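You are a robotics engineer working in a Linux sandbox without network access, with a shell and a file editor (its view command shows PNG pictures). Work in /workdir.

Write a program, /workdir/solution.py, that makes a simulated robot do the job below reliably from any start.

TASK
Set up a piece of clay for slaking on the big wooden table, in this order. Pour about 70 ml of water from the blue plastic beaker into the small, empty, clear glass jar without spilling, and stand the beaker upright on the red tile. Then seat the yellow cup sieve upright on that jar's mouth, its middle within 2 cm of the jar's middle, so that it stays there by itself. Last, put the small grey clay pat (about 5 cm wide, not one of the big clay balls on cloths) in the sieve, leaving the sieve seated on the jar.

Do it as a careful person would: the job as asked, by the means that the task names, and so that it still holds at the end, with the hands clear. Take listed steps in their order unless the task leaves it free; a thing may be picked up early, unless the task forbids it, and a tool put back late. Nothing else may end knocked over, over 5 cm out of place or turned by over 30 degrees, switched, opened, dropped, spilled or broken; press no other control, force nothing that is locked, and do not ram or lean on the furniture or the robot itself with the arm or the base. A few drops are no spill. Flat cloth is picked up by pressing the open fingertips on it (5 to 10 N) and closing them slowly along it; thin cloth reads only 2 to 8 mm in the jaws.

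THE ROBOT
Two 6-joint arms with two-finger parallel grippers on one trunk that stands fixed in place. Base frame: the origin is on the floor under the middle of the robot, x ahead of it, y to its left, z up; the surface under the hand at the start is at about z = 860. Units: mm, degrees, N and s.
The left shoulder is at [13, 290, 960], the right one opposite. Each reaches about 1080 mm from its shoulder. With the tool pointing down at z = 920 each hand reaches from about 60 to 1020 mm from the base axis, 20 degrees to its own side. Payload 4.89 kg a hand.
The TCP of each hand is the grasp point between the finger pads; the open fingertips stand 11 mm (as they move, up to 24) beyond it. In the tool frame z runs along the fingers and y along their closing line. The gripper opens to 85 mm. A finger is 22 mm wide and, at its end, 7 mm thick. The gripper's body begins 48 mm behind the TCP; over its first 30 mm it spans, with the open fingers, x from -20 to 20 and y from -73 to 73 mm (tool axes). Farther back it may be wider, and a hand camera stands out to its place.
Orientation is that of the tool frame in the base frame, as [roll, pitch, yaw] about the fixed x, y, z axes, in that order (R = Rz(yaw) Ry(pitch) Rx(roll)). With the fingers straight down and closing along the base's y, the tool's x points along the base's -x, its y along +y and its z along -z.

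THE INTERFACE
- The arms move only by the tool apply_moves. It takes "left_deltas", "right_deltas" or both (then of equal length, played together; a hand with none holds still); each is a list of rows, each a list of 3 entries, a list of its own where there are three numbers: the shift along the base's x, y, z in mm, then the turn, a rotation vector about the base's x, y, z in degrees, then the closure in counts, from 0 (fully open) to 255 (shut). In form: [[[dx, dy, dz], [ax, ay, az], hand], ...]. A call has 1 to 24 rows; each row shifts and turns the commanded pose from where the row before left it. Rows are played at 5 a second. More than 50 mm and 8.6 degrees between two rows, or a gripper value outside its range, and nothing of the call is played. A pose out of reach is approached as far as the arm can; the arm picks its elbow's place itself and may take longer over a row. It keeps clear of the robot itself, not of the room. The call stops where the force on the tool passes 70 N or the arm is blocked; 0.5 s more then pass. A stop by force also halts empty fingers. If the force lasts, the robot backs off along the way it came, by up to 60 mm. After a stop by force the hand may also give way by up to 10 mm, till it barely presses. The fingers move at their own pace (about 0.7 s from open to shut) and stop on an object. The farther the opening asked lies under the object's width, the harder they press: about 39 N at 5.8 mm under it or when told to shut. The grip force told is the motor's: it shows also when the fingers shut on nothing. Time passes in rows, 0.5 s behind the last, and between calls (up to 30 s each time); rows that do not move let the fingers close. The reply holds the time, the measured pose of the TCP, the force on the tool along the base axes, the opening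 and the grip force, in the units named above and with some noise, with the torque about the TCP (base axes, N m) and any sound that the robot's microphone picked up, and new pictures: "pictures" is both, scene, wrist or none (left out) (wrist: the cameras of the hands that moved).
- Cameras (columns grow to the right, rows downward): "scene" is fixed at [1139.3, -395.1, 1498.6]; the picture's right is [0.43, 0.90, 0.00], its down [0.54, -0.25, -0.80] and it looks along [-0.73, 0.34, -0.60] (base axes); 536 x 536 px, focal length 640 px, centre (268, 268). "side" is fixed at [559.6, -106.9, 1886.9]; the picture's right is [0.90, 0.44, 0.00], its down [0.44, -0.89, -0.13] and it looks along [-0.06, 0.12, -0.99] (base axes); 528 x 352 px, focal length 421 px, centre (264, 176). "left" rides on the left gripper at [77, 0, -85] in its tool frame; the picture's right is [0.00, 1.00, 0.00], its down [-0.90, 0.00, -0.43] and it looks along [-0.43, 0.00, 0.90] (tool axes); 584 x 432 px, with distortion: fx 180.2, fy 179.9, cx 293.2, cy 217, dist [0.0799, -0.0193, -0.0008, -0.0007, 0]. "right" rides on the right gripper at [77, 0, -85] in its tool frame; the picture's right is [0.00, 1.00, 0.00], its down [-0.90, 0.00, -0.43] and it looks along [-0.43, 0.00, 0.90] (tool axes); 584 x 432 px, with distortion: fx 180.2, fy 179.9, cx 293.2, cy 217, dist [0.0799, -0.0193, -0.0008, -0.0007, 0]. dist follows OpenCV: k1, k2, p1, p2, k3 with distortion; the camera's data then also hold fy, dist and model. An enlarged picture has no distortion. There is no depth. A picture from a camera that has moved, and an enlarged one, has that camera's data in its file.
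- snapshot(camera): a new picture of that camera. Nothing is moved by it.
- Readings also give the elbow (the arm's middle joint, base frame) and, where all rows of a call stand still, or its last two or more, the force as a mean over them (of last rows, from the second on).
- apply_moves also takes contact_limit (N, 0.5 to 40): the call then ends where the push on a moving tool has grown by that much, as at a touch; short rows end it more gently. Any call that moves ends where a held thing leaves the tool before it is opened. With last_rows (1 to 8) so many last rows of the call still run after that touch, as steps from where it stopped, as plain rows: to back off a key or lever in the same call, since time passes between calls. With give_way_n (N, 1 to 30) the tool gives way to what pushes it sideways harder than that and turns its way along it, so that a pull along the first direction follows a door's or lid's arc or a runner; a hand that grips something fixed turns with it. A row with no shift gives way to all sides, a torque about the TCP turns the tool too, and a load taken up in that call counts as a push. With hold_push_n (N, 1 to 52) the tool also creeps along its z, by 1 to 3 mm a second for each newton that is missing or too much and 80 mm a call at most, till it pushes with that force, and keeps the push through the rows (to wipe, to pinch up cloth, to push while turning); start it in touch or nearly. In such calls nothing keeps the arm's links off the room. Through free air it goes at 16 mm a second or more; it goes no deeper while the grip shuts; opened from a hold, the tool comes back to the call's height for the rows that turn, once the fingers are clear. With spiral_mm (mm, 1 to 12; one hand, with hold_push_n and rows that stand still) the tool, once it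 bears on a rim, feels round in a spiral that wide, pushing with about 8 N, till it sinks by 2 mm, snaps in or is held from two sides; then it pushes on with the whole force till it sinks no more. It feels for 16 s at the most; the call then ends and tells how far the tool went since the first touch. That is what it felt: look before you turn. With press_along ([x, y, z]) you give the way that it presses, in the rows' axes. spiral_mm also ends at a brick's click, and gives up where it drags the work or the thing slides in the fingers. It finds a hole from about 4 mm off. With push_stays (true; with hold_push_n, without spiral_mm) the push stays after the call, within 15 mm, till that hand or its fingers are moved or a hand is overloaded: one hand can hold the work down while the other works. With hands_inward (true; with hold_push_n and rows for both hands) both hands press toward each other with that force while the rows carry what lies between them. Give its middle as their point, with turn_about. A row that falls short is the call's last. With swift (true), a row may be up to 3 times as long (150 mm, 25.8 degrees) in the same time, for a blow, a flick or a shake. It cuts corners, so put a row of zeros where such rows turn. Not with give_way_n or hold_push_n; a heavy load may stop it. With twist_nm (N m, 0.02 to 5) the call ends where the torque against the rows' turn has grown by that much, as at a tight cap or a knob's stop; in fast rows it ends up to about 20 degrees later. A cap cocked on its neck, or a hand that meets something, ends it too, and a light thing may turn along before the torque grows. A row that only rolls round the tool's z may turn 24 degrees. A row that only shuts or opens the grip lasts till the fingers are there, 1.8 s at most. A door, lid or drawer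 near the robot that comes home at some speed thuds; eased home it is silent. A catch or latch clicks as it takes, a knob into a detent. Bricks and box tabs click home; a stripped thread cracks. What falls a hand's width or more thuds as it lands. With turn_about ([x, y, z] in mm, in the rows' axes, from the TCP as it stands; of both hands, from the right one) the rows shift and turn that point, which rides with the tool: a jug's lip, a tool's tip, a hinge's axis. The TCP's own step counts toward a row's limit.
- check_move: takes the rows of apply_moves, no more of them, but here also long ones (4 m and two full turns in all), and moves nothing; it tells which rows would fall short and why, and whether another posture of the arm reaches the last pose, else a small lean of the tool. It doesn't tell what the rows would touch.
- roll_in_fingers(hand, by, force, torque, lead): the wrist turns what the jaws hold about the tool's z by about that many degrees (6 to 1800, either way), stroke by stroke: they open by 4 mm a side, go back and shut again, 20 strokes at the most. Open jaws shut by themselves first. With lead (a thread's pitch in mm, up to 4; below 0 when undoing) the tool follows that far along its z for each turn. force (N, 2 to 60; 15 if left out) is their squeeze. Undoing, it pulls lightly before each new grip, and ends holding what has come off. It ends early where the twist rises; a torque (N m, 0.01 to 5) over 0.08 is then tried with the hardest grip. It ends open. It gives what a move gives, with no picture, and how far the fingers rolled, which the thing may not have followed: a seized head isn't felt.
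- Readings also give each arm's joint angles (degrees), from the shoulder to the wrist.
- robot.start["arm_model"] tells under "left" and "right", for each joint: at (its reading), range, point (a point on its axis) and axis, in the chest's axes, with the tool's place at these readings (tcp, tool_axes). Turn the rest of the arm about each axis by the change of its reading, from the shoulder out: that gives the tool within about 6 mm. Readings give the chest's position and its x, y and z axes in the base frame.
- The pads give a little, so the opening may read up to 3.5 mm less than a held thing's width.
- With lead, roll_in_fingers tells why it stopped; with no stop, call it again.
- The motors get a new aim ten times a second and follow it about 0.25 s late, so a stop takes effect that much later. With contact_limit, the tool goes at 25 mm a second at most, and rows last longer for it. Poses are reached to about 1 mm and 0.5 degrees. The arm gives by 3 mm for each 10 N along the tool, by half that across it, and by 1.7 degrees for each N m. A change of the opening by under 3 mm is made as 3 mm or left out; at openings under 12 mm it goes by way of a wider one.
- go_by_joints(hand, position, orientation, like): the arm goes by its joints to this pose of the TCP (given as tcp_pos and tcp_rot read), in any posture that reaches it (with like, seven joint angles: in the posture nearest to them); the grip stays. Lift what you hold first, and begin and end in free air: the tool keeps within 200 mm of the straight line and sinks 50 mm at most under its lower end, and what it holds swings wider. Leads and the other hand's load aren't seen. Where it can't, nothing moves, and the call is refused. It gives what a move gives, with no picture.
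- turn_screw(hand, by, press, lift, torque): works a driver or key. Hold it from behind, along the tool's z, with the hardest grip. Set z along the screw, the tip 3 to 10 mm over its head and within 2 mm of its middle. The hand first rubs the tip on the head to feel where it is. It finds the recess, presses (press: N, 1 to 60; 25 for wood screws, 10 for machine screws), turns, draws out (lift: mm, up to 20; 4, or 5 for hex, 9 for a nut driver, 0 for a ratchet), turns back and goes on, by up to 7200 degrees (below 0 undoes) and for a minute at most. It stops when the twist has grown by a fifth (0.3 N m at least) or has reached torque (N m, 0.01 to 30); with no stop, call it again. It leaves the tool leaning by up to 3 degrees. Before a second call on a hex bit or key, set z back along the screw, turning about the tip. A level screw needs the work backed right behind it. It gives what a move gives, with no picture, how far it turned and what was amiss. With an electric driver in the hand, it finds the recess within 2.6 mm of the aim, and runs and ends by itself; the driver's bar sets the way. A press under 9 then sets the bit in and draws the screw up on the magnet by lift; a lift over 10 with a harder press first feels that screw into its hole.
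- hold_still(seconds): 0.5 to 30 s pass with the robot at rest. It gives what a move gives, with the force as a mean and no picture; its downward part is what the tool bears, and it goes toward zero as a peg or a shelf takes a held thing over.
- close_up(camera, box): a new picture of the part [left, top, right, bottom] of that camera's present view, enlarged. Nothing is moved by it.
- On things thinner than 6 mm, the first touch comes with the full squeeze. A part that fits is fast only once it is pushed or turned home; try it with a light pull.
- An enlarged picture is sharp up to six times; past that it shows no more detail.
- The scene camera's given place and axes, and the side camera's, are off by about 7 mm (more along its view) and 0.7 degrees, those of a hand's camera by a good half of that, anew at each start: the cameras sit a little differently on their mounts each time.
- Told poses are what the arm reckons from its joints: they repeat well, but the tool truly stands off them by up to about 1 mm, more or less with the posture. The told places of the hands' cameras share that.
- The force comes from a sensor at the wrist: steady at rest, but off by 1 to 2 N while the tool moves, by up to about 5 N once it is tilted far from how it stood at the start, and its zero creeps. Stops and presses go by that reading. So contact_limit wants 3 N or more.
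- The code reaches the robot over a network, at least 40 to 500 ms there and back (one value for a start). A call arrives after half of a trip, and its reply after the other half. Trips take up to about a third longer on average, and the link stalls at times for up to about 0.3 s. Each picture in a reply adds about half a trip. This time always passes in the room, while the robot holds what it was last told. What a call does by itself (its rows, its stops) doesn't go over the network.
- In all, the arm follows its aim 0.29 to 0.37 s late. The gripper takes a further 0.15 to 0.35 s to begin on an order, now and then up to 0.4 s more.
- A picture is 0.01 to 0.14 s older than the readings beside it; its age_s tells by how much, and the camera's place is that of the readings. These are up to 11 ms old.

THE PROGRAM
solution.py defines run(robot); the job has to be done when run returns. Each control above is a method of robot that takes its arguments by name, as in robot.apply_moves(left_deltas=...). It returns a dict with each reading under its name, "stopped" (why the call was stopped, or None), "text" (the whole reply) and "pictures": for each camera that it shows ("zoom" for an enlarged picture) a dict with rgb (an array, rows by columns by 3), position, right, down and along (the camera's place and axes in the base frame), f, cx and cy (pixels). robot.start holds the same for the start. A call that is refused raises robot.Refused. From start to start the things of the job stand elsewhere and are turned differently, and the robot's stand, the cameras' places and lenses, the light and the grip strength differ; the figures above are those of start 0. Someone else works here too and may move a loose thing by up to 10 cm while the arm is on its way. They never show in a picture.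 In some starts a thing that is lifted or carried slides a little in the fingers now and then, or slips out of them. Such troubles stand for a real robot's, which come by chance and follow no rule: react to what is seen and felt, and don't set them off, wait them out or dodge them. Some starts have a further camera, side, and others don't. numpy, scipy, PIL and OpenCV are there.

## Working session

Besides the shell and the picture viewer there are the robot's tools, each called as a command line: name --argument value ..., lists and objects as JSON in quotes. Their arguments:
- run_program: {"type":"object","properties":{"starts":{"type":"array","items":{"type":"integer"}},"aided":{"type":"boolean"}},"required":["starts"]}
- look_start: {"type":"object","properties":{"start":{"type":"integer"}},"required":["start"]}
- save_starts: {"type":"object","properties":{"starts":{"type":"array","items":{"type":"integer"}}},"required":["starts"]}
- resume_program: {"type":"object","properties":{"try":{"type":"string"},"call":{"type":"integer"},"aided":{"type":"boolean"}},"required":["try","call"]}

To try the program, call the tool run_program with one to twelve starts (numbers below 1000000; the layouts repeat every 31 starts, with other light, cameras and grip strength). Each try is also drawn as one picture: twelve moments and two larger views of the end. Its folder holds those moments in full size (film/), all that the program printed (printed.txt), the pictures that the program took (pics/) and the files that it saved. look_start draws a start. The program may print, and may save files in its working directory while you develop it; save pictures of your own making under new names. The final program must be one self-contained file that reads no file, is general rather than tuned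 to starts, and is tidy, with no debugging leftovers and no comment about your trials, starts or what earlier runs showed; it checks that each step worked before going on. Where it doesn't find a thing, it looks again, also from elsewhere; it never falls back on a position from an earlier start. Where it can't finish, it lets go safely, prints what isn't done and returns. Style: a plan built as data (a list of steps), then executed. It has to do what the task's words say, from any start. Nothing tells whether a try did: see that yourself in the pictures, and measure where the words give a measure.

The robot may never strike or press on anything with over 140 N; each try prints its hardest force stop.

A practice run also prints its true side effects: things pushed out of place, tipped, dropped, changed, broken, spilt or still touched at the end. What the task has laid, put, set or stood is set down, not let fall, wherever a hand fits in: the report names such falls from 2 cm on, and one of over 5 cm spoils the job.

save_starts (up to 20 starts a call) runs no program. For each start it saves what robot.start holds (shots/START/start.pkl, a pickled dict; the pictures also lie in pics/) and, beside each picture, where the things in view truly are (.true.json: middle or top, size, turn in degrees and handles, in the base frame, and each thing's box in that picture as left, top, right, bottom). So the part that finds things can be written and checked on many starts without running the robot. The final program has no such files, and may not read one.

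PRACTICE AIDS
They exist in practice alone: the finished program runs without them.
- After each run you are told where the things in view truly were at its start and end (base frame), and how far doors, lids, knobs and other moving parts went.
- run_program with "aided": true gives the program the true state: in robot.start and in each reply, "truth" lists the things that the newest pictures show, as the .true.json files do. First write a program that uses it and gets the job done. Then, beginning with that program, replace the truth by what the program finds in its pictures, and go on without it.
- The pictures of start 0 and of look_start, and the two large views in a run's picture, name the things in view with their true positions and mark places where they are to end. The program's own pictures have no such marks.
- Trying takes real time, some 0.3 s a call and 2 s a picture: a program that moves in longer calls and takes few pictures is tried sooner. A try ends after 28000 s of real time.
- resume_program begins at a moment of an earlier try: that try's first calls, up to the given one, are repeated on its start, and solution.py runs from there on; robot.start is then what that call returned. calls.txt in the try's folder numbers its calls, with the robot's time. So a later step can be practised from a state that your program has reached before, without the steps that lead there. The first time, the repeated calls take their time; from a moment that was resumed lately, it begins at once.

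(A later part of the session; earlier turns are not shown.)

run_program --starts '[2,3,4,5,6,7]' --aided true

```text
start 2: the program ran to its end; ended at 205 s after 154 calls; force stops 0; side effects: none; picture: runs/010_start2/film.png
truly, at the start (base frame, mm): empty casting beaker middle [561.0, -106.0, 910.0], turned 96.0 degrees; slip jar middle [806.0, -115.0, 889.0], turned 180.0 degrees; glazed tile middle [384.0, -110.0, 864.0], turned 127.0 degrees; cup sieve middle [450.0, 100.0, 883.0], turned 180.0 degrees; clay pat middle [563.0, 114.0, 874.0], turned -28.0 degrees; paint palette middle [370.0, 500.0, 867.0], turned -156.0 degrees
truly, at the end (base frame, mm): empty casting beaker middle [386.0, -111.0, 919.0], turned 126.0 degrees; slip jar middle [806.0, -115.0, 889.0], turned -180.0 degrees; glazed tile middle [384.0, -110.0, 864.0], turned 127.0 degrees; cup sieve middle [805.0, -114.0, 941.0], turned 173.0 degrees; clay pat middle [808.0, -111.0, 936.0], turned 62.0 degrees; bisque bowl middle [350.0, 650.0, 891.0], turned 160.0 degrees; paint palette middle [370.0, 500.0, 867.0], turned -156.0 degrees; paint brush middle [370.0, 760.0, 864.0], turned -171.0 degrees; underglaze pen middle [370.0, 785.0, 864.0], turned 179.0 degrees
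truly, parts that move: window side turntable plate turns from 0 (shut) to 360 (open) degrees: 0 at the start, 0 to 0 on the way, 0 at the end
 pose [ 779.6 -150.   974.8  149.8  -12.6    4. ]
   grip 28.8 -> 28.8 0.0 [ 0.   0.  -0.1]
 > rests_on ['sieve', 'jar'] [113 t148 real 403]
   choose right 45 gap 129 [ 780. -140. 1184.   45.    0.    0.]
   [117 t153] sieve stand share 0.77 at [ 805.6 -114.2  918.    -0.    -0. ] guess-off [-1.  1. -0.] ERR [-0.4  0.8  0. ] tilt 0.0
 < rests_on True
 > rests_on ['pat', 'sieve'] [117 t153 real 421]
 < rests_on False
 > take ['pat'] [117 t153 real 421]
   grip 80.0 -> 80.8 0.0 [ 0.3 -0.1  0.2]
   choose right (60, (3.3333333333333335, (0, 0, 14), 15, 0, 10)) gap 79 [573. 131. 987.  60.  -0.  10.]
   [122 t160] pat stand share 0.99 at [562.9 114.5 860.    0.    0. ] guess-off [ 0. -0. -0.] ERR [-0.1  0.5  0. ] tilt 0.0
   [126 t163] pat stand share 1.00 at [562.7 114.5 860.    0.    0. ] guess-off [ 2.  0. -0.] ERR [-0.3  0.5  0. ] tilt 0.0
   feel left 0.8 force [-0.3  0.   0.4] pose [564.2 116.2 888.2  60.3   0.   10.1]
   grip 0.0 -> 50.5 24.7 [-0.3  0.   0.5]
 > find ['sieve'] [130 t171 real 474]
   choose right 150 gap 138 [ 802. -113. 1187.  150.   -0.   10.]
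   [134 t177] sieve stand share 1.00 at [ 805.  -113.9  918.     0.     0. ] guess-off [-1.  2.  0.] ERR [-1.   1.1 -0. ] tilt 0.0
 > set_down ['sieve'] [134 t177 real 495]
   choose right (150, 0) gap 127 [ 803. -112. 1031.  150.   -0.   10.]
 > still_there ['sieve'] [135 t180 real 504]
   [138 t181] sieve stand share 0.74 at [ 804.9 -113.7  918.     0.     0. ] guess-off [ 0. -0.  0.] ERR [-1.1  1.3 -0. ] tilt 0.0
 < still_there True
   feel left 1.1 force [ 0.2  0.2 -1.2] pose [ 804.3 -112.4  976.1  149.8   -0.2    9.6]
   grip 55.5 -> 55.5 0.1 [ 0.3 -0.1  1.4]
 > rests_on ['pat', 'sieve'] [142 t191 real 539]
   choose right 45 gap 129 [ 780. -139. 1184.   45.    0.    0.]
   [146 t197] sieve stand share 0.80 at [ 805.1 -112.9  918.    -0.    -0. ] guess-off [-0.  1.  0.] ERR [ 0.1  1.1 -0. ] tilt 0.0
   pat share 0.93
 < rests_on True
 > rests_on ['sieve', 'jar'] [146 t197 real 552]
   choose right 45 gap 129 [ 780. -140. 1184.   45.    0.    0.]
   [150 t200] sieve stand share 0.80 at [ 805.3 -112.8  918.    -0.    -0. ] guess-off [-0.  2.  0.] ERR [0.3 1.2 0. ] tilt 0.0
 < rests_on True
 > rests_on ['beaker', 'tile'] [150 t200 real 560]
   choose right 45 gap 182 [ 361. -136. 1189.   45.    0.    0.]
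   [154 t205] beaker stand share 1.00 at [ 385.7 -110.8  869.     0.    -0. ] guess-off [-0.  2.  0.] ERR [-0.3  0.2 -0. ] tilt 0.0
 < rests_on True
Done, with about 70 ml in the jar.
real 572

start 3: the program ran to its end; ended at 424 s after 270 calls; force stops 0; side effects: none; picture: runs/010_start3/film.png
truly, at the start (base frame, mm): empty casting beaker middle [494.0, -132.0, 910.0], turned 85.0 degrees; slip jar middle [806.0, -65.0, 889.0], turned 180.0 degrees; glazed tile middle [231.0, 27.0, 864.0], turned -156.0 degrees; cup sieve middle [450.0, 150.0, 883.0], turned 180.0 degrees; clay pat middle [699.0, 107.0, 874.0], turned 13.0 degrees; clay ball middle [561.0, -464.0, 958.0]; window side turntable plate middle [578.0, -444.0, 911.0], turned to 0.0 degrees (shut 0.0, open 360.0); calico cloth middle [569.0, -460.0, 921.0], its own corners [[753.0, -409.0, 911.0], [518.0, -281.0, 915.0], [406.0, -502.0, 882.0], [622.0, -616.0, 876.0]], 100% lying open; window side turntable middle [578.0, -444.0, 879.0], turned 180.0 degrees
truly, at the end (base frame, mm): empty casting beaker middle [494.0, -132.0, 910.0], turned 85.0 degrees; slip jar middle [806.0, -65.0, 889.0], turned 180.0 degrees; glazed tile middle [231.0, 27.0, 864.0], turned -156.0 degrees; cup sieve middle [450.0, 150.0, 883.0], turned 180.0 degrees; clay pat middle [699.0, 107.0, 874.0], turned 13.0 degrees; bisque bowl middle [350.0, 700.0, 891.0], turned 160.0 degrees; paint palette middle [370.0, 550.0, 867.0], turned -156.0 degrees; paint brush middle [370.0, 810.0, 864.0], turned -171.0 degrees; underglaze pen middle [370.0, 835.0, 864.0], turned 179.0 degrees
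truly, parts that move: window side turntable plate turns from 0 (shut) to 360 (open) degrees: 0 at the start, 0 to 0 on the way, 0 at the end
hare 0.00 at [216.3   1.2 860.    0.    0. ] guess-off [14. 27.  0.] ERR [-14.7 -25.8   0. ] tilt 0.0
   choose right 300 gap 23 [ 214.   56. 1089.  300.    0.    0.]
   [225 t356] tile stand share 0.00 at [223.4  42.7 860.    0.    0. ] guess-off [  7. -17.   0.] ERR [-7.6 15.7  0. ] tilt 0.0
Could not yet find the things on the table: the tile is not to be seen
 > recover [] [225 t356 real 845]
 > sweep [] [225 t356 real 845]
   mount [ 0.55 -3.96  4.21 -0.07  0.28 -0.08] 1300
 > search ['beaker'] [241 t383 real 904]
   choose right 90 gap 181 [ 494. -167. 1180.   90.    0.    0.]
   [245 t390] beaker stand share 1.00 at [ 494.3 -131.7  860.     0.    -0. ] guess-off [-0.  2.  0.] ERR [ 0.3  0.3 -0. ] tilt 0.0
 > search ['jar'] [245 t390 real 920]
   choose right 75 gap 114 [ 797. -100. 1138.   75.    0.    0.]
   [249 t396] jar stand share 0.95 at [805.7 -64.6 860.    0.   -0. ] guess-off [ 0.  1. -0.] ERR [-0.3  0.4  0. ] tilt 0.0
 > search ['sieve'] [249 t396 real 935]
   choose right 75 gap 142 [ 445.  110. 1126.   75.    0.    0.]
   [253 t403] sieve stand share 0.94 at [450.1 150.5 860.    0.    0. ] guess-off [-2.  5. -0.] ERR [0.1 0.5 0. ] tilt 0.0
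 > search ['pat'] [253 t403 real 954]
   choose right 75 gap 124 [ 695.   76. 1108.   75.    0.    0.]
   [257 t408] pat stand share 0.86 at [699.3 107.2 860.   -0.   -0. ] guess-off [ 1. -1. -0.] ERR [0.3 0.2 0. ] tilt 0.0
 > search ['tile'] [257 t408 real 968]
   choose right 75 gap 19 [ 223.  -10. 1089.   75.    0.    0.]
   [261 t415] tile stand share 0.00 at [207.6  51.4 860.    0.    0. ] guess-off [ 20. -23.   0.] ERR [-23.4  24.4   0. ] tilt 0.0
   choose right 120 gap 19 [ 250.   -6. 1089.  120.    0.    0.]
   [265 t419] tile stand share 0.00 at [216.4   1.2 860.    0.    0. ] guess-off [14. 27.  0.] ERR [-14.6 -25.8   0. ] tilt 0.0
   choose right 165 gap 20 [ 266.   15. 1089.  165.    0.    0.]
   [269 t423] tile stand share 0.00 at [228.8  29.  860.    0.    0. ] guess-off [ 3. -3.  0.] ERR [-2.2  2.   0. ] tilt 0.0
   [270 t423] tile stand share 0.00 at [203.6 142.2 860.    0.    0. ] guess-off [-34.  -0.   0.] ERR [-27.4 115.2   0. ] tilt 0.0
Could not yet find the things on the table: the tile is not to be seen
 > recover [] [270 t423 real 1008]
Not done: find the things on the table; pour 70 ml into the jar; stand the beaker on the tile; seat the sieve on the jar; put the pat in the sieve; see that the sieve still sits on the jar; see that the beaker still stands on the tile
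real 1008

start 4: the program ran to its end; ended at 119 s after 105 calls; force stops 0; side effects: spilled 6 ml or g; something was spilt; picture: runs/010_start4/film.png
truly, at the start (base frame, mm): empty casting beaker middle [604.0, -108.0, 910.0], turned 4.0 degrees; slip jar middle [806.0, -115.0, 889.0], turned 180.0 degrees; glazed tile middle [335.0, 131.0, 864.0], turned -164.0 degrees; cup sieve middle [450.0, 100.0, 883.0], turned 180.0 degrees; clay pat middle [545.0, -1.0, 874.0], turned 64.0 degrees; clay ball middle [561.0, -514.0, 958.0]; window side turntable plate middle [578.0, -494.0, 911.0], turned to 0.0 degrees (shut 0.0, open 360.0); calico cloth middle [569.0, -510.0, 921.0], its own corners [[753.0, -459.0, 911.0], [518.0, -331.0, 915.0], [406.0, -552.0, 882.0], [622.0, -666.0, 876.0]], 100% lying open; window side turntable middle [578.0, -494.0, 879.0], turned 180.0 degrees; paint palette middle [370.0, 500.0, 867.0], turned -156.0 degrees
truly, at the end (base frame, mm): empty casting beaker middle [654.0, -70.0, 910.0], turned 38.0 degrees; slip jar middle [806.0, -115.0, 889.0], turned 180.0 degrees; glazed tile middle [335.0, 131.0, 864.0], turned -164.0 degrees; cup sieve middle [450.0, 100.0, 883.0], turned 180.0 degrees; clay pat middle [545.0, -1.0, 874.0], turned 64.0 degrees; bisque bowl middle [350.0, 650.0, 891.0], turned 160.0 degrees; paint palette middle [370.0, 500.0, 867.0], turned -156.0 degrees; paint brush middle [370.0, 760.0, 864.0], turned -171.0 degrees; underglaze pen middle [370.0, 785.0, 864.0], turned 179.0 degrees
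truly, parts that move: window side turntable plate turns from 0 (shut) to 360 (open) degrees: 0 at the start, 0 to 0 on the way, 0 at the end
and share 0.69 at [654.4 -69.9 860.7  -0.2  -0. ] guess-off [ 0. -1. 30.] ERR [0.4 0.1 0.7] tilt 0.0
   [78] GAUGE [654.4 -69.9 860.7  -0.2  -0. ] share 0.69 water None moved-in-hand [ -0.1   0.6 -30.   -0.   -0. ] truth [654. -70. 860.   0.]
 > take ['beaker'] [79 t97 real 322]
   [82 t98] beaker stand share 0.69 at [654.3 -69.1 860.3   0.5   0.2] guess-off [-1.  2.  1.] ERR [0.3 0.9 0.3] tilt 0.0
   [82] GAUGE [654.3 -69.1 860.3   0.5   0.2] share 0.69 water None moved-in-hand [ 0.7 -1.9 -1.3 -0.  -0. ] truth [654. -70. 860.   0.]
Could not yet pour 70 ml into the jar: the water line in the beaker does not show
 > recover [] [83 t100 real 344]
   [87 t103] beaker stand share 0.63 at [654.1 -69.2 860.5   0.5   0.2] guess-off [ 0.  0. 30.] ERR [0.1 0.8 0.5] tilt 0.0
   [87] GAUGE [654.1 -69.2 860.5   0.5   0.2] share 0.63 water None moved-in-hand [ -0.   -0.3 -29.9  -0.   -0. ] truth [654. -70. 860.   0.]
 > take ['beaker'] [88 t105 real 371]
   [91 t106] beaker stand share 0.65 at [654.7 -70.  860.7  -0.2  -0. ] guess-off [ 1. -2. -1.] ERR [0.7 0.  0.7] tilt 0.0
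   [91] GAUGE [654.7 -70.  860.7  -0.2  -0. ] share 0.65 water None moved-in-hand [-0.5  2.5  1.  -0.   0. ] truth [654. -70. 860.   0.]
Could not yet pour 70 ml into the jar: the water line in the beaker does not show
 > recover [] [92 t108 real 394]
   [96 t111] beaker stand share 0.58 at [654.5 -70.  861.3  -0.2  -0. ] guess-off [ 1.  1. 29.] ERR [ 0.5 -0.   1.3] tilt 0.0
   [96] GAUGE [654.5 -70.  861.3  -0.2  -0. ] share 0.58 water None moved-in-hand [ -0.6  -0.6 -29.1  -0.   -0. ] truth [654. -70. 860.   0.]
 > take ['beaker'] [97 t112 real 421]
   [100 t114] beaker stand share 0.58 at [654.5 -70.  861.   -0.2  -0. ] guess-off [-0. -0.  0.] ERR [0.5 0.  1. ] tilt 0.0
   [100] GAUGE [654.5 -70.  861.   -0.2  -0. ] share 0.58 water None moved-in-hand [ 0.   0.1 -0.2  0.  -0. ] truth [654. -70. 860.   0.]
Could not yet pour 70 ml into the jar: the water line in the beaker does not show
 > recover [] [101 t116 real 443]
   [105 t119] beaker stand share 0.47 at [654.3 -70.3 862.4  -0.2  -0. ] guess-off [-0.  0. 29.] ERR [ 0.3 -0.3  2.4] tilt 0.0
   [105] GAUGE [654.3 -70.3 862.4  -0.2  -0. ] share 0.47 water None moved-in-hand [  0.   -0.1 -28.8  -0.   -0. ] truth [654. -70. 860.   0.]
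Not done: pour 70 ml into the jar; stand the beaker on the tile; seat the sieve on the jar; put the pat in the sieve; see that the sieve still sits on the jar; see that the beaker still stands on the tile
real 461

start 5: the program ran to its end; ended at 439 s after 288 calls; force stops 0; side effects: none; picture: runs/010_start5/film.png
truly, at the start (base frame, mm): empty casting beaker middle [659.0, -215.0, 910.0], turned 30.0 degrees; slip jar middle [806.0, -115.0, 889.0], turned 180.0 degrees; glazed tile middle [257.0, 77.0, 864.0], turned -90.0 degrees; cup sieve middle [450.0, 100.0, 883.0], turned 180.0 degrees; clay pat middle [707.0, 117.0, 874.0], turned -53.0 degrees; paint palette middle [370.0, 500.0, 867.0], turned -156.0 degrees
truly, at the end (base frame, mm): empty casting beaker middle [259.0, 78.0, 919.0], turned 59.0 degrees; slip jar middle [806.0, -115.0, 889.0], turned 180.0 degrees; glazed tile middle [257.0, 77.0, 864.0], turned -90.0 degrees; cup sieve middle [450.0, 100.0, 883.0], turned 180.0 degrees; clay pat middle [707.0, 117.0, 874.0], turned -53.0 degrees; clay ball middle [561.0, -514.0, 958.0]; calico cloth middle [570.0, -510.0, 921.0], its own corners [[753.0, -459.0, 911.0], [518.0, -331.0, 915.0], [406.0, -552.0, 882.0], [622.0, -666.0, 876.0]], 100% lying open; window side turntable plate middle [578.0, -494.0, 911.0], turned to 0.0 degrees (shut 0.0, open 360.0); window side turntable middle [578.0, -494.0, 879.0], turned -180.0 degrees
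truly, parts that move: window side turntable plate turns from 0 (shut) to 360 (open) degrees: 0 at the start, 0 to 0 on the way, 0 at the end
.   -0.    0. ] guess-off [-1.  0.  0.] ERR [ 0.7  0.9 -0. ] tilt 0.0
 < rests_on False
 > take ['beaker'] [253 t386 real 1047]
   grip 85.0 -> 85.2 0.1 [-0.4  0.1  0.3]
   choose left (225, (0, (-8, 0, 64), 0, 0, -50)) gap 51 [320. 140. 997. 225.   0. -50.]
   [258 t393] beaker stand share 0.93 at [260.  80. 869.   0.  -0.] guess-off [-9. -6. -0.] ERR [-0.  1.  0.] tilt 0.0
   [262 t398] beaker stand share 0.96 at [259.7  79.8 869.    0.   -0. ] guess-off [-6. -2. -0.] ERR [-0.3  0.8  0. ] tilt 0.0
   feel left 0.9 force [ 0.5 -0.6 -0.4] pose [264.7  85.  933.3 225.    0.1 -49.9]
   grip 0.0 -> 76.0 19.0 [ 0.7 -0.4 -0.1]
   [269 t408] beaker stand share 0.88 at [259.2  80.5 898.8   0.1  -0.1] guess-off [ 1. -0.  0.] ERR [ 0.2  0.5 -0.2] tilt 0.0
   [269] GAUGE [259.9  80.6 898.9   0.1  -0.5] share 0.88 water 99.4 moved-in-hand [-0.1  0.2  0.1  0.  -0.5] truth [259.  80. 899.   0.]
 > find ['tile'] [269 t408 real 1109]
   choose left 225 gap 53 [396. 215. 983. 225.  -0. -50.]
   [273 t413] tile stand share 1.00 at [259.5  80.  860.    0.    0. ] guess-off [-4. -4.  0.] ERR [2.5 3.  0. ] tilt 0.0
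 > set_down ['tile'] [273 t413 real 1127]
   choose left (225, 0) gap 50 [265.  85. 988. 225.  -0. -50.]
 > still_there ['tile'] [274 t417 real 1134]
 < still_there True
   [279 t420] beaker stand share 0.96 at [257.2  79.5 922.9   0.2   0.1] guess-off [2. 2. 2.] ERR [-1.8 -0.5  2.9] tilt 4.0
   [279] GAUGE [262.   83.8 924.1   3.3  -3. ] share 0.96 water 99.1 moved-in-hand [ 2.7  2.8 -0.3  3.1 -3.1] truth [259.  80. 920.   4.]
   feel left 1.0 force [ 0.3 -1.5 -1.8] pose [265.9  85.3 938.8 224.7  -0.4 -54.9]
   [282] stopped: stopped in row 8 (left hand): the force on the tool changed by as much as was asked; the commanded pose now lies on the row's line, as far along as the tool got
   feel left 6.4 force [ 0.6 -1.2 -0.1] pose [265.9  84.9 933.3 224.7  -0.3 -54.9]
   grip 85.0 -> 85.2 0.1 [ 0.7 -1.7 -0.1]
 > rests_on ['beaker', 'tile'] [284 t434 real 1181]
   choose left 225 gap 136 [ 284.  105. 1189.  225.    0.    0.]
   [288 t438] beaker stand share 1.00 at [260.3  79.4 869.   -0.    0. ] guess-off [-1.  1.  0.] ERR [ 1.3  1.4 -0. ] tilt 0.0
 < rests_on False
Could not yet stand the beaker on the tile: the beaker does not rest on the tile
 > recover [] [288 t438 real 1196]
Not done: stand the beaker on the tile; seat the sieve on the jar; put the pat in the sieve; see that the sieve still sits on the jar; see that the beaker still stands on the tile
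real 1196

start 6: the program ran to its end; ended at 600 s after 563 calls; force stops 0; side effects: cup sieve tipped; cup sieve was dropped, not set down; picture: runs/010_start6/film.png
truly, at the start (base frame, mm): empty casting beaker middle [586.0, 5.0, 910.0], turned 23.0 degrees; slip jar middle [806.0, -115.0, 889.0], turned 180.0 degrees; glazed tile middle [290.0, 158.0, 864.0], turned -80.0 degrees; cup sieve middle [450.0, 100.0, 883.0], turned 180.0 degrees; clay pat middle [713.0, 174.0, 874.0], turned 85.0 degrees
truly, at the end (base frame, mm): empty casting beaker middle [291.0, 155.0, 919.0], turned 15.0 degrees; slip jar middle [806.0, -115.0, 889.0], turned 180.0 degrees; glazed tile middle [290.0, 158.0, 864.0], turned -80.0 degrees; cup sieve middle [566.0, 171.0, 899.0], turned 169.0 degrees; clay pat middle [713.0, 174.0, 874.0], turned 85.0 degrees; bisque bowl middle [350.0, 650.0, 891.0], turned 160.0 degrees; paint palette middle [370.0, 500.0, 867.0], turned -156.0 degrees; paint brush middle [370.0, 760.0, 864.0], turned -171.0 degrees; underglaze pen middle [370.0, 785.0, 864.0], turned 179.0 degrees
truly, parts that move: window side turntable plate turns from 0 (shut) to 360 (open) degrees: 0 at the start, 0 to 0 on the way, 0 at the end
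.    0.   -0. ] guess-off [ 4. -0.  0.] ERR [-347.5   41.3   24. ] tilt 82.0
   [535 t576] sieve stand share 0.25 at [206.1 130.4 860.    0.   -0. ] guess-off [10. -2. -0.] ERR [-359.9  -40.6   24. ] tilt 82.0
   choose right 225 gap 61 [ 269.   99. 1126.  225.    0.    0.]
   [539 t581] sieve stand share 0.17 at [218.1 111.9 860.    0.   -0. ] guess-off [ 4.  0. -0.] ERR [-347.9  -59.1   24. ] tilt 82.0
   [540 t581] sieve stand share 0.22 at [217.6 222.  860.   -0.   -0. ] guess-off [  4. -10.   0.] ERR [-348.4   51.    24. ] tilt 82.0
   choose right 270 gap 56 [ 244.  109. 1126.  270.    0.    0.]
   [544 t585] sieve stand share 0.28 at [218.8 122.8 860.    0.   -0. ] guess-off [ 3. -9. -0.] ERR [-347.2  -48.2   24. ] tilt 82.0
   [545 t585] sieve stand share 0.18 at [211.9 210.3 860.    0.    0. ] guess-off [ 0. -0. -0.] ERR [-354.1   39.3   24. ] tilt 82.0
   choose right 270 gap 127 [ 562.  149. 1126.  270.    0.    0.]
   [549 t590] sieve stand share 0.21 at [563.4 188.4 860.   -0.    0. ] guess-off [ 1. -8.  0.] ERR [-2.6 17.4 24. ] tilt 82.0
   [550 t590] sieve stand share 0.00 at [438. 178. 860.   0.   0.] guess-off [0. 0. 0.] ERR [-128.    7.   24.] tilt 82.0
   [551 t590] sieve stand share 0.01 at [503.2 149.1 860.   -0.    0. ] guess-off [-1. -3. -0.] ERR [-62.8 -21.9  24. ] tilt 82.0
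   choose right 315 gap 136 [ 537.  139. 1126.  315.    0.    0.]
   [555 t595] sieve stand share 0.21 at [562.7 189.5 860.    0.   -0. ] guess-off [-1. -7.  0.] ERR [-3.3 18.5 24. ] tilt 82.0
   [556 t595] sieve stand share 0.04 at [448.6 147.8 860.    0.   -0. ] guess-off [ 7. 10. -0.] ERR [-117.4  -23.2   24. ] tilt 82.0
   [557 t595] sieve stand share 0.06 at [417.1 126.3 860.   -0.   -0. ] guess-off [  7. -32.  -0.] ERR [-148.9  -44.7   24. ] tilt 82.0
   choose right 0 gap 146 [ 527.  114. 1126.  360.    0.    0.]
   [561 t599] sieve stand share 0.18 at [562.1 190.6 860.    0.   -0. ] guess-off [-0. -9.  0.] ERR [-3.9 19.6 24. ] tilt 82.0
   [562 t599] sieve stand share 0.02 at [497.1 163.6 860.    0.    0. ] guess-off [-3.  0.  0.] ERR [-68.9  -7.4  24. ] tilt 82.0
   [563 t599] sieve stand share 0.07 at [417.2 116.5 860.    0.   -0. ] guess-off [ 7.  3. -0.] ERR [-148.8  -54.5   24. ] tilt 82.0
Could not yet seat the sieve on the jar: the sieve is not to be seen
 > recover [] [563 t599 real 2339]
Not done: seat the sieve on the jar; put the pat in the sieve; see that the sieve still sits on the jar; see that the beaker still stands on the tile
real 2339

start 7: the program ran to its end; ended at 350 s after 280 calls; force stops 0; side effects: none; picture: runs/010_start7/film.png
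truly, at the start (base frame, mm): empty casting beaker middle [600.0, -118.0, 910.0], turned -52.0 degrees; slip jar middle [806.0, -15.0, 889.0], turned 180.0 degrees; glazed tile middle [273.0, 1.0, 864.0], turned -163.0 degrees; cup sieve middle [450.0, 200.0, 883.0], turned 180.0 degrees; clay pat middle [557.0, 161.0, 874.0], turned 154.0 degrees; clay ball middle [561.0, -414.0, 958.0]; window side turntable plate middle [578.0, -394.0, 911.0], turned to 0.0 degrees (shut 0.0, open 360.0); calico cloth middle [569.0, -410.0, 921.0], its own corners [[753.0, -359.0, 911.0], [518.0, -231.0, 915.0], [406.0, -452.0, 882.0], [622.0, -566.0, 876.0]], 100% lying open; window side turntable middle [578.0, -394.0, 879.0], turned 180.0 degrees; paint palette middle [370.0, 600.0, 867.0], turned -156.0 degrees
truly, at the end (base frame, mm): empty casting beaker middle [273.0, 2.0, 919.0], turned -163.0 degrees; slip jar middle [806.0, -15.0, 889.0], turned 180.0 degrees; glazed tile middle [273.0, 1.0, 864.0], turned -163.0 degrees; cup sieve middle [450.0, 200.0, 883.0], turned 180.0 degrees; clay pat middle [557.0, 161.0, 874.0], turned 154.0 degrees; paint palette middle [370.0, 600.0, 867.0], turned -156.0 degrees; bisque bowl middle [350.0, 750.0, 891.0], turned 160.0 degrees
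truly, parts that move: window side turntable plate turns from 0 (shut) to 360 (open) degrees: 0 at the start, 0 to 0 on the way, 0 at the end
. ] guess-off [-2. -1.  0.] ERR [-0.5 -0.1 -0. ] tilt 0.0
 < rests_on False
 > take ['beaker'] [245 t307 real 862]
   grip 85.0 -> 85.1 0.0 [ 0.  -0.1 -0.7]
   choose right (210, (0, (-8, 0, 64), 0, 0, -50)) gap 36 [345.  44. 997. 210.  -0. -50.]
   [250 t312] beaker stand share 0.96 at [271.4   1.7 869.    0.   -0. ] guess-off [-8. -2. -0.] ERR [-0.6 -0.3 -0. ] tilt 0.0
   [254 t316] beaker stand share 1.00 at [271.2   2.  869.   -0.    0. ] guess-off [-6.  2. -0.] ERR [-0.8 -0.   0. ] tilt 0.0
   feel left 1.0 force [-1.1  1.3 -2.1] pose [277.7   6.6 932.4 210.4  -0.2 -50.2]
   grip 0.0 -> 75.2 35.6 [-0.6  1.5 -2.1]
   [261 t324] beaker stand share 1.00 at [270.4   1.9 899.6  -0.    0. ] guess-off [ 0. -0.  0.] ERR [-0.6 -0.1 -0.4] tilt 0.0
   [261] GAUGE [271.2   2.  899.7   0.   -0.5] share 1.00 water 99.4 moved-in-hand [ 0.5  0.1  0.1  0.  -0.6] truth [271.   2. 900.   0.]
 > find ['tile'] [261 t324 real 910]
   choose right 210 gap 39 [439.  96. 981. 210.  -0. -51.]
   [265 t328] tile stand share 1.00 at [272.3   1.5 860.    0.    0. ] guess-off [-7. -4.  0.] ERR [-0.7  0.5  0. ] tilt 0.0
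 > set_down ['tile'] [265 t328 real 926]
   choose right (210, 0) gap 37 [279.   5. 988. 210.  -0. -51.]
 > still_there ['tile'] [266 t331 real 933]
 < still_there True
   [271 t334] beaker stand share 1.00 at [272.2   1.5 924.4   0.1   0.2] guess-off [ 0. -0. -0.] ERR [-0.8  0.5  1.4] tilt 1.0
   [271] GAUGE [272.3   1.5 924.4   0.1   0.2] share 1.00 water 99.5 moved-in-hand [-0.3  0.1  0.3 -0.  -0. ] truth [273.   1. 923.   1.]
   feel left 0.6 force [-1.2  1.2 -3.7] pose [279.3   5.1 937.4 210.1  -0.7 -50.8]
   [274] stopped: stopped in row 8 (right hand): the force on the tool changed by as much as was asked; the commanded pose now lies on the row's line, as far along as the tool got
   feel left 6.5 force [-1.6  1.5 -2.1] pose [279.1   5.5 932.8 209.9  -0.1 -50.6]
   grip 85.0 -> 85.1 0.0 [-1.5  1.5 -1.8]
 > rests_on ['beaker', 'tile'] [276 t346 real 976]
   choose right 210 gap 127 [ 303.   19. 1189.  210.    0.    0.]
   [280 t350] beaker stand share 1.00 at [272.6   1.8 869.   -0.    0. ] guess-off [-0. -0.  0.] ERR [-0.4 -0.2 -0. ] tilt 0.0
 < rests_on False
Could not yet stand the beaker on the tile: the beaker does not rest on the tile
 > recover [] [280 t350 real 988]
Not done: stand the beaker on the tile; seat the sieve on the jar; put the pat in the sieve; see that the sieve still sits on the jar; see that the beaker still stands on the tile
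real 988
```

```bash
cd /workdir && grep -n -A28 "> take \['beaker'\]" runs/010_start4/printed.txt | head -48 | cut -c1-190; echo ......; grep -n -A40 "> take \['sieve'\]" runs/010_start6/printed.txt | head -32 | cut -c1-190; grep -h -E "V0|grip 0.0" runs/010_start*/printed.txt | sort | uniq | head -40
```

```text
18: > take ['beaker'] [36 t54 real 105]
19-   grip 85.0 -> 85.2 0.0 [ 0.7  0.8 -0.1]
20-   choose right (120, (0, (-8, 0, 64), 0, 0, -50)) gap 53 [ 647. -181.  988.  120.    0.  -50.]
21-   [41 t60] beaker stand share 0.88 at [ 604.4 -108.2  860.    -0.    -0. ] guess-off [-6. 12. -0.] ERR [ 0.4 -0.2  0. ] tilt 0.0
22-   [45 t63] beaker stand share 0.88 at [ 604.8 -108.8  860.     0.     0. ] guess-off [-2.  7. -0.] ERR [ 0.8 -0.8  0. ] tilt 0.0
23-   feel left 0.5 force [-0.6  0.6 -0.9] pose [ 608.9 -115.6  923.5  120.     0.1  -50. ]
24-   grip 0.0 -> 76.5 42.8 [-0.9  0.7 -0.9]
25-   [52 t72] beaker stand share 0.96 at [ 604.4 -108.4  873.4   -0.     0.1] guess-off [-0. -0. 16.] ERR [ 1.4 -0.4  1.4] tilt 1.0
26-   [52] GAUGE [ 603.2 -109.7  873.4   -1.     1. ] share 0.96 water 114.2 moved-in-hand [ -1.2  -1.1 -16.4  -0.9   0.9] truth [ 603. -108.  872.    1.]
27-   [55 t74] beaker stand share 0.98 at [ 603.3 -109.7  873.5   -1.     1. ] guess-off [-0.  0. -0.] ERR [ 0.3 -1.7  1.5] tilt 1.0
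28-   [55] GAUGE [ 603.3 -109.7  873.5   -1.     0.9] share 0.98 water 114.1 moved-in-hand [ 0.1 -0.   0.1 -0.  -0. ] truth [ 603. -108.  872.    1.]
29- > find ['jar'] [55 t74 real 148]
30-   choose right 105 gap 111 [ 851. -301. 1031.  105.   -1.  -50.]
31-   [56] stopped: stopped in row 6 (right hand): the held thing left the tool; the commanded pose is now the measured one
32-Could not yet pour 70 ml into the jar: stopped in row 6 (right hand): the held thing left the tool; the commanded pose is now the measured one
33- > recover [] [56 t76 real 162]
34-   [60 t79] beaker stand share 0.81 at [653.4 -71.  860.4  -0.7   0.9] guess-off [ -0. -63.  73.] ERR [-0.6 -1.   0.4] tilt 0.0
35-   [60] GAUGE [653.4 -71.  860.4  -0.7   0.9] share 0.81 water None moved-in-hand [  0.3  62.6 -73.   -0.   -0. ] truth [654. -70. 860.   0.]
36: > take ['beaker'] [61 t81 real 210]
37-   [64 t82] beaker stand share 0.78 at [654.5 -70.5 860.7  -0.2  -0. ] guess-off [ 2.  1. 38.] ERR [ 0.5 -0.5  0.7] tilt 0.0
38-   [64] GAUGE [654.5 -70.5 860.7  -0.2  -0. ] share 0.78 water None moved-in-hand [ -2.   -1.3 -37.6   0.    0. ] truth [654. -70. 860.   0.]
39-Could not yet pour 70 ml into the jar: the water line in the beaker does not show
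40- > recover [] [65 t85 real 234]
41-   [69 t88] beaker stand share 0.74 at [654.5 -70.1 860.8  -0.2  -0. ] guess-off [-0. -1. 30.] ERR [ 0.5 -0.1  0.8] tilt 0.0
42-   [69] GAUGE [654.5 -70.1 860.8  -0.2  -0. ] share 0.74 water None moved-in-hand [  0.2   0.5 -29.8  -0.    0. ] truth [654. -70. 860.   0.]
43: > take ['beaker'] [70 t89 real 265]
44-   [73 t90] beaker stand share 0.74 at [654.4 -70.2 860.8  -0.2  -0. ] guess-off [ 0.  0. -0.] ERR [ 0.4 -0.2  0.8] tilt 0.0
45-   [73] GAUGE [654.4 -70.2 860.8  -0.2  -0. ] share 0.74 water None moved-in-hand [-0.  -0.1  0.   0.   0. ] truth [654. -70. 860.   0.]
46-Could not yet pour 70 ml into the jar: the water line in the beaker does not show
47- > recover [] [74 t93 real 291]
48-   [78 t95] beaker stand share 0.69 at [654.4 -69.9 860.7  -0.2  -0. ] guess-off [ 0. -1. 30.] ERR [0.4 0.1 0.7] tilt 0.0
49-   [78] GAUGE [654.4 -69.9 860.7  -0.2  -0. ] share 0.69 water None moved-in-hand [ -0.1   0.6 -30.   -0.   -0. ] truth [654. -70. 860.   0.]
50: > take ['beaker'] [79 t97 real 322]
51-   [82 t98] beaker stand share 0.69 at [654.3 -69.1 860.3   0.5   0.2] guess-off [-1.  2.  1.] ERR [0.3 0.9 0.3] tilt 0.0
52-   [82] GAUGE [654.3 -69.1 860.3   0.5   0.2] share 0.69 water None moved-in-hand [ 0.7 -1.9 -1.3 -0.  -0. ] truth [654. -70. 860.   0.]
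53-Could not yet pour 70 ml into the jar: the water line in the beaker does not show
54- > recover [] [83 t100 real 344]
55-   [87 t103] beaker stand share 0.63 at [654.1 -69.2 860.5   0.5   0.2] guess-off [ 0.  0. 30.] ERR [0.1 0.8 0.5] tilt 0.0
56-   [87] GAUGE [654.1 -69.2 860.5   0.5   0.2] share 0.63 water None moved-in-hand [ -0.   -0.3 -29.9  -0.   -0. ] truth [654. -70. 860.   0.]
57: > take ['beaker'] [88 t105 real 371]
58-   [91 t106] beaker stand share 0.65 at [654.7 -70.  860.7  -0.2  -0. ] guess-off [ 1. -2. -1.] ERR [0.7 0.  0.7] tilt 0.0
59-   [91] GAUGE [654.7 -70.  860.7  -0.2  -0. ] share 0.65 water None moved-in-hand [-0.5  2.5  1.  -0.   0. ] truth [654. -70. 860.   0.]
60-Could not yet pour 70 ml into the jar: the water line in the beaker does not show
61- > recover [] [92 t108 real 394]
62-   [96 t111] beaker stand share 0.58 at [654.5 -70.  861.3  -0.2  -0. ] guess-off [ 1.  1. 29.] ERR [ 0.5 -0.   1.3] tilt 0.0
63-   [96] GAUGE [654.5 -70.  861.3  -0.2  -0. ] share 0.58 water None moved-in-hand [ -0.6  -0.6 -29.1  -0.   -0. ] truth [654. -70. 860.   0.]
64: > take ['beaker'] [97 t112 real 421]
65-   [100 t114] beaker stand share 0.58 at [654.5 -70.  861.   -0.2  -0. ] guess-off [-0. -0.  0.] ERR [0.5 0.  1. ] tilt 0.0
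......
58: > take ['sieve'] [82 t117 real 298]
59-   grip 36.0 -> 36.4 0.1 [ 0.2  0.  -0.1]
60-   choose right (150, (0, (0, -44.5, 48), 0, 13.2, 0)) gap 68 [ 482.  159. 1005.  150.   13.    0.]
61-   [87 t124] sieve stand share 0.98 at [448.5 101.  860.    0.    0. ] guess-off [-2.  2.  0.] ERR [-1.5  1.  -0. ] tilt 0.0
62-   [91 t128] sieve stand share 0.92 at [448.8 101.1 860.    0.    0. ] guess-off [-2.  2.  0.] ERR [-1.2  1.1 -0. ] tilt 0.0
63-   feel left 1.2 force [-0.3 -0.5  0.5] pose [471.4 139.3 909.1 150.2  13.5  -0.5]
64-   grip 0.0 -> 2.8 35.4 [-0.3 -0.4  0.4]
65-   [98 t136] sieve loose share 0.82 at [447.2 101.8 885.2  -3.2  -2.3] guess-off [ 1. -0.  4.] ERR [ 0.2 -0.2  4.2] tilt 4.0
66- > find ['jar'] [98 t136 real 358]
67-   choose right 240 gap 127 [ 791.  -50. 1130.  240.   12.   -4.]
68-   [99] stopped: stopped in row 10 (right hand): the held thing left the tool; the commanded pose is now the measured one
69-Could not yet seat the sieve on the jar: stopped in row 10 (right hand): the held thing left the tool; the commanded pose is now the measured one
70- > recover [] [99 t140 real 368]
71-   [103 t142] sieve loose share 0.17 at [665.3  18.  993.9  -1.2  -0.5] guess-off [ 1. -2. -3.] ERR [  99.3 -153.   157.9] tilt 82.0
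72- > rests_on ['sieve', 'jar'] [103 t142 real 386]
73- < rests_on False
74: > take ['sieve'] [103 t142 real 386]
75-   grip 36.0 -> 36.0 0.1 [-0.7 -0.2  1.2]
76-   choose right (195, (0, (0, 44.5, 48), 0, -13.2, 0)) gap 67 [ 684.  -49. 1005.  195.  -13.   -0.]
77-   [108 t148] sieve stand share 0.00 at [544.5  16.2 860.    0.    0. ] guess-off [0. 0. 0.] ERR [ -21.5 -154.8   24. ] tilt 82.0
78-   [109 t148] sieve stand share 0.02 at [571.9 104.4 860.   -0.    0. ] guess-off [-17.  -4.  -0.] ERR [  5.9 -66.6  24. ] tilt 82.0
79-   [110 t148] sieve stand share 0.00 at [568.5 -49.8 860.    0.    0. ] guess-off [0. 0. 0.] ERR [   2.5 -220.8   24. ] tilt 82.0
80- > find ['sieve'] [111 t152 real 432]
81-   choose right 195 gap 121 [ 700.   25. 1126.  195.    0.    0.]
82-   [115 t155] sieve stand share 0.07 at [574.6 112.4 860.   -0.    0. ] guess-off [-14.  -6.  -0.] ERR [  8.6 -58.6  24. ] tilt 82.0
83-   [116 t155] sieve stand share 0.00 at [530.5  42.2 860.    0.    0. ] guess-off [0. 0. 0.] ERR [ -35.5 -128.8   24. ] tilt 82.0
84-   [117 t155] sieve stand share 0.00 at [534.5 -27.8 860.    0.    0. ] guess-off [0. 0. 0.] ERR [ -31.5 -198.8   24. ] tilt 82.0
85-   choose right 150 gap 125 [ 697.   -1. 1126.  150.    0.    0.]
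86-   [121 t160] sieve stand share 0.04 at [579.5 111.3 860.    0.    0. ] guess-off [-3. 11.  0.] ERR [ 13.5 -59.7  24. ] tilt 82.0
87-   [122 t160] sieve stand share 0.00 at [536.5  64.2 860.    0.    0. ] guess-off [0. 0. 0.] ERR [ -29.5 -106.8   24. ] tilt 82.0
88-   choose right 105 gap 136 [ 676.  -18. 1126.  105.    0.    0.]
89-   [126 t164] sieve stand share 0.03 at [571.1 122.9 860.   -0.   -0. ] guess-off [ 3. -3. -0.] ERR [  5.1 -48.1  24. ] tilt 82.0
   V0 101.31001873806996 ready 51.61987941845594 last 80.4277404465089
   V0 117.25511634654886 ready 49.16185292138976 last 76.94820074851002
   V0 119.23678509318887 ready 48.862636493625 last 76.54535491536305
   V0 98.1550246522786 ready 52.11886833095903 last 81.18146545415118
   grip 0.0 -> 2.8 35.4 [-0.3 -0.4  0.4]
   grip 0.0 -> 4.5 21.4 [0.3 0.1 0.1]
   grip 0.0 -> 50.5 24.7 [-0.3  0.   0.5]
   grip 0.0 -> 75.2 35.6 [-0.6  1.5 -2.1]
   grip 0.0 -> 75.6 35.6 [-1.4  2.  -2.2]
   grip 0.0 -> 75.6 35.8 [-1.7  1.6 -1.6]
   grip 0.0 -> 75.9 35.8 [-1.7  1.6 -1.4]
   grip 0.0 -> 76.0 19.0 [ 0.7 -0.4 -0.1]
   grip 0.0 -> 76.3 40.5 [ 0.4  0.9 -0.4]
   grip 0.0 -> 76.5 19.9 [-0.3 -1.2  3.6]
   grip 0.0 -> 76.5 24.4 [ 0.3  0.  -0.4]
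   grip 0.0 -> 76.5 42.8 [-0.9  0.7 -0.9]
   grip 0.0 -> 76.6 35.8 [-1.7  0.7  0. ]
   grip 0.0 -> 76.6 36.1 [-1.9  1.4 -1.4]
   grip 0.0 -> 76.8 19.4 [ 0.1 -0.7  0.1]
   grip 0.0 -> 76.8 19.9 [ 0.7 -0.3 -0.3]
   grip 0.0 -> 76.8 20.0 [ 0.  -1.3  0.5]
   grip 0.0 -> 77.2 19.7 [0.  0.1 2.2]
```

```bash
cd /workdir && ls runs/010_start4/pics | grep png | tr '\n' ' ' | cut -c1-700; echo; sed -n 44,62p runs/010_start4/calls.txt | tr '\n' ';'; echo;  ls runs/010_start6/pics | grep png | tr '\n' ' ' | cut -c400-900;  sed -n 92,103p runs/010_start6/calls.txt | tr '\n' ';'
```

```text
000_left.png 000_right.png 000_scene.png 000_side.png 005_right.png 009_right.png 012_right.png 016_right.png 020_right.png 024_right.png 025_zoom.png 029_right.png 030_zoom.png 034_right.png 035_zoom.png 039_right.png 040_zoom.png 043_right.png 045_zoom.png 050_right.png 051_zoom.png 054_right.png 055_zoom.png 063_right.png 064_zoom.png 066_right.png 067_zoom.png 072_right.png 073_zoom.png 077_right.png 078_zoom.png 083_right.png 084_zoom.png 087_right.png 088_zoom.png 093_right.png 094_zoom.png 098_right.png 099_zoom.png 103_right.png 104_zoom.png 108_right.png 109_zoom.png 114_right.png 115_zoom.png 118_right.png 119_zoom.png 124_right.png 125_zoom.png 

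44 63.4 s snapshot;45 63.5 s close_up;46 65.1 s apply_moves;47 67.1 s apply_moves;48 69.4 s apply_moves;49 71.2 s apply_moves;50 72.3 s hold_still;51 72.4 s snapshot;52 72.5 s close_up;53 73.8 s hold_still;54 73.9 s snapshot;55 74.0 s close_up;56 76.3 s apply_moves;57 77.9 s hold_still;58 79.0 s hold_still;59 79.0 s snapshot;60 79.1 s close_up;61 81.4 s apply_moves;62 82.5 s hold_still;
ight.png 075_zoom.png 080_right.png 081_zoom.png 085_right.png 087_right.png 088_zoom.png 098_right.png 099_zoom.png 104_right.png 105_zoom.png 109_right.png 110_zoom.png 117_right.png 118_zoom.png 123_right.png 124_zoom.png 128_right.png 129_zoom.png 130_zoom.png 131_zoom.png 136_right.png 137_zoom.png 138_zoom.png 139_zoom.png 142_right.png 143_zoom.png 145_zoom.png 148_right.png 149_zoom.png 154_right.png 157_right.png 161_right.png 164_right.png 168_right.png 171_right.png 172_zoom.png 173_zo
92 129.3 s apply_moves;93 131.4 s apply_moves;94 133.5 s apply_moves;95 135.4 s apply_moves;96 136.4 s hold_still;97 136.5 s snapshot;98 136.7 s close_up;99 139.7 s apply_moves;100 141.3 s hold_still;101 142.3 s hold_still;102 142.4 s snapshot;103 142.5 s close_up;
```

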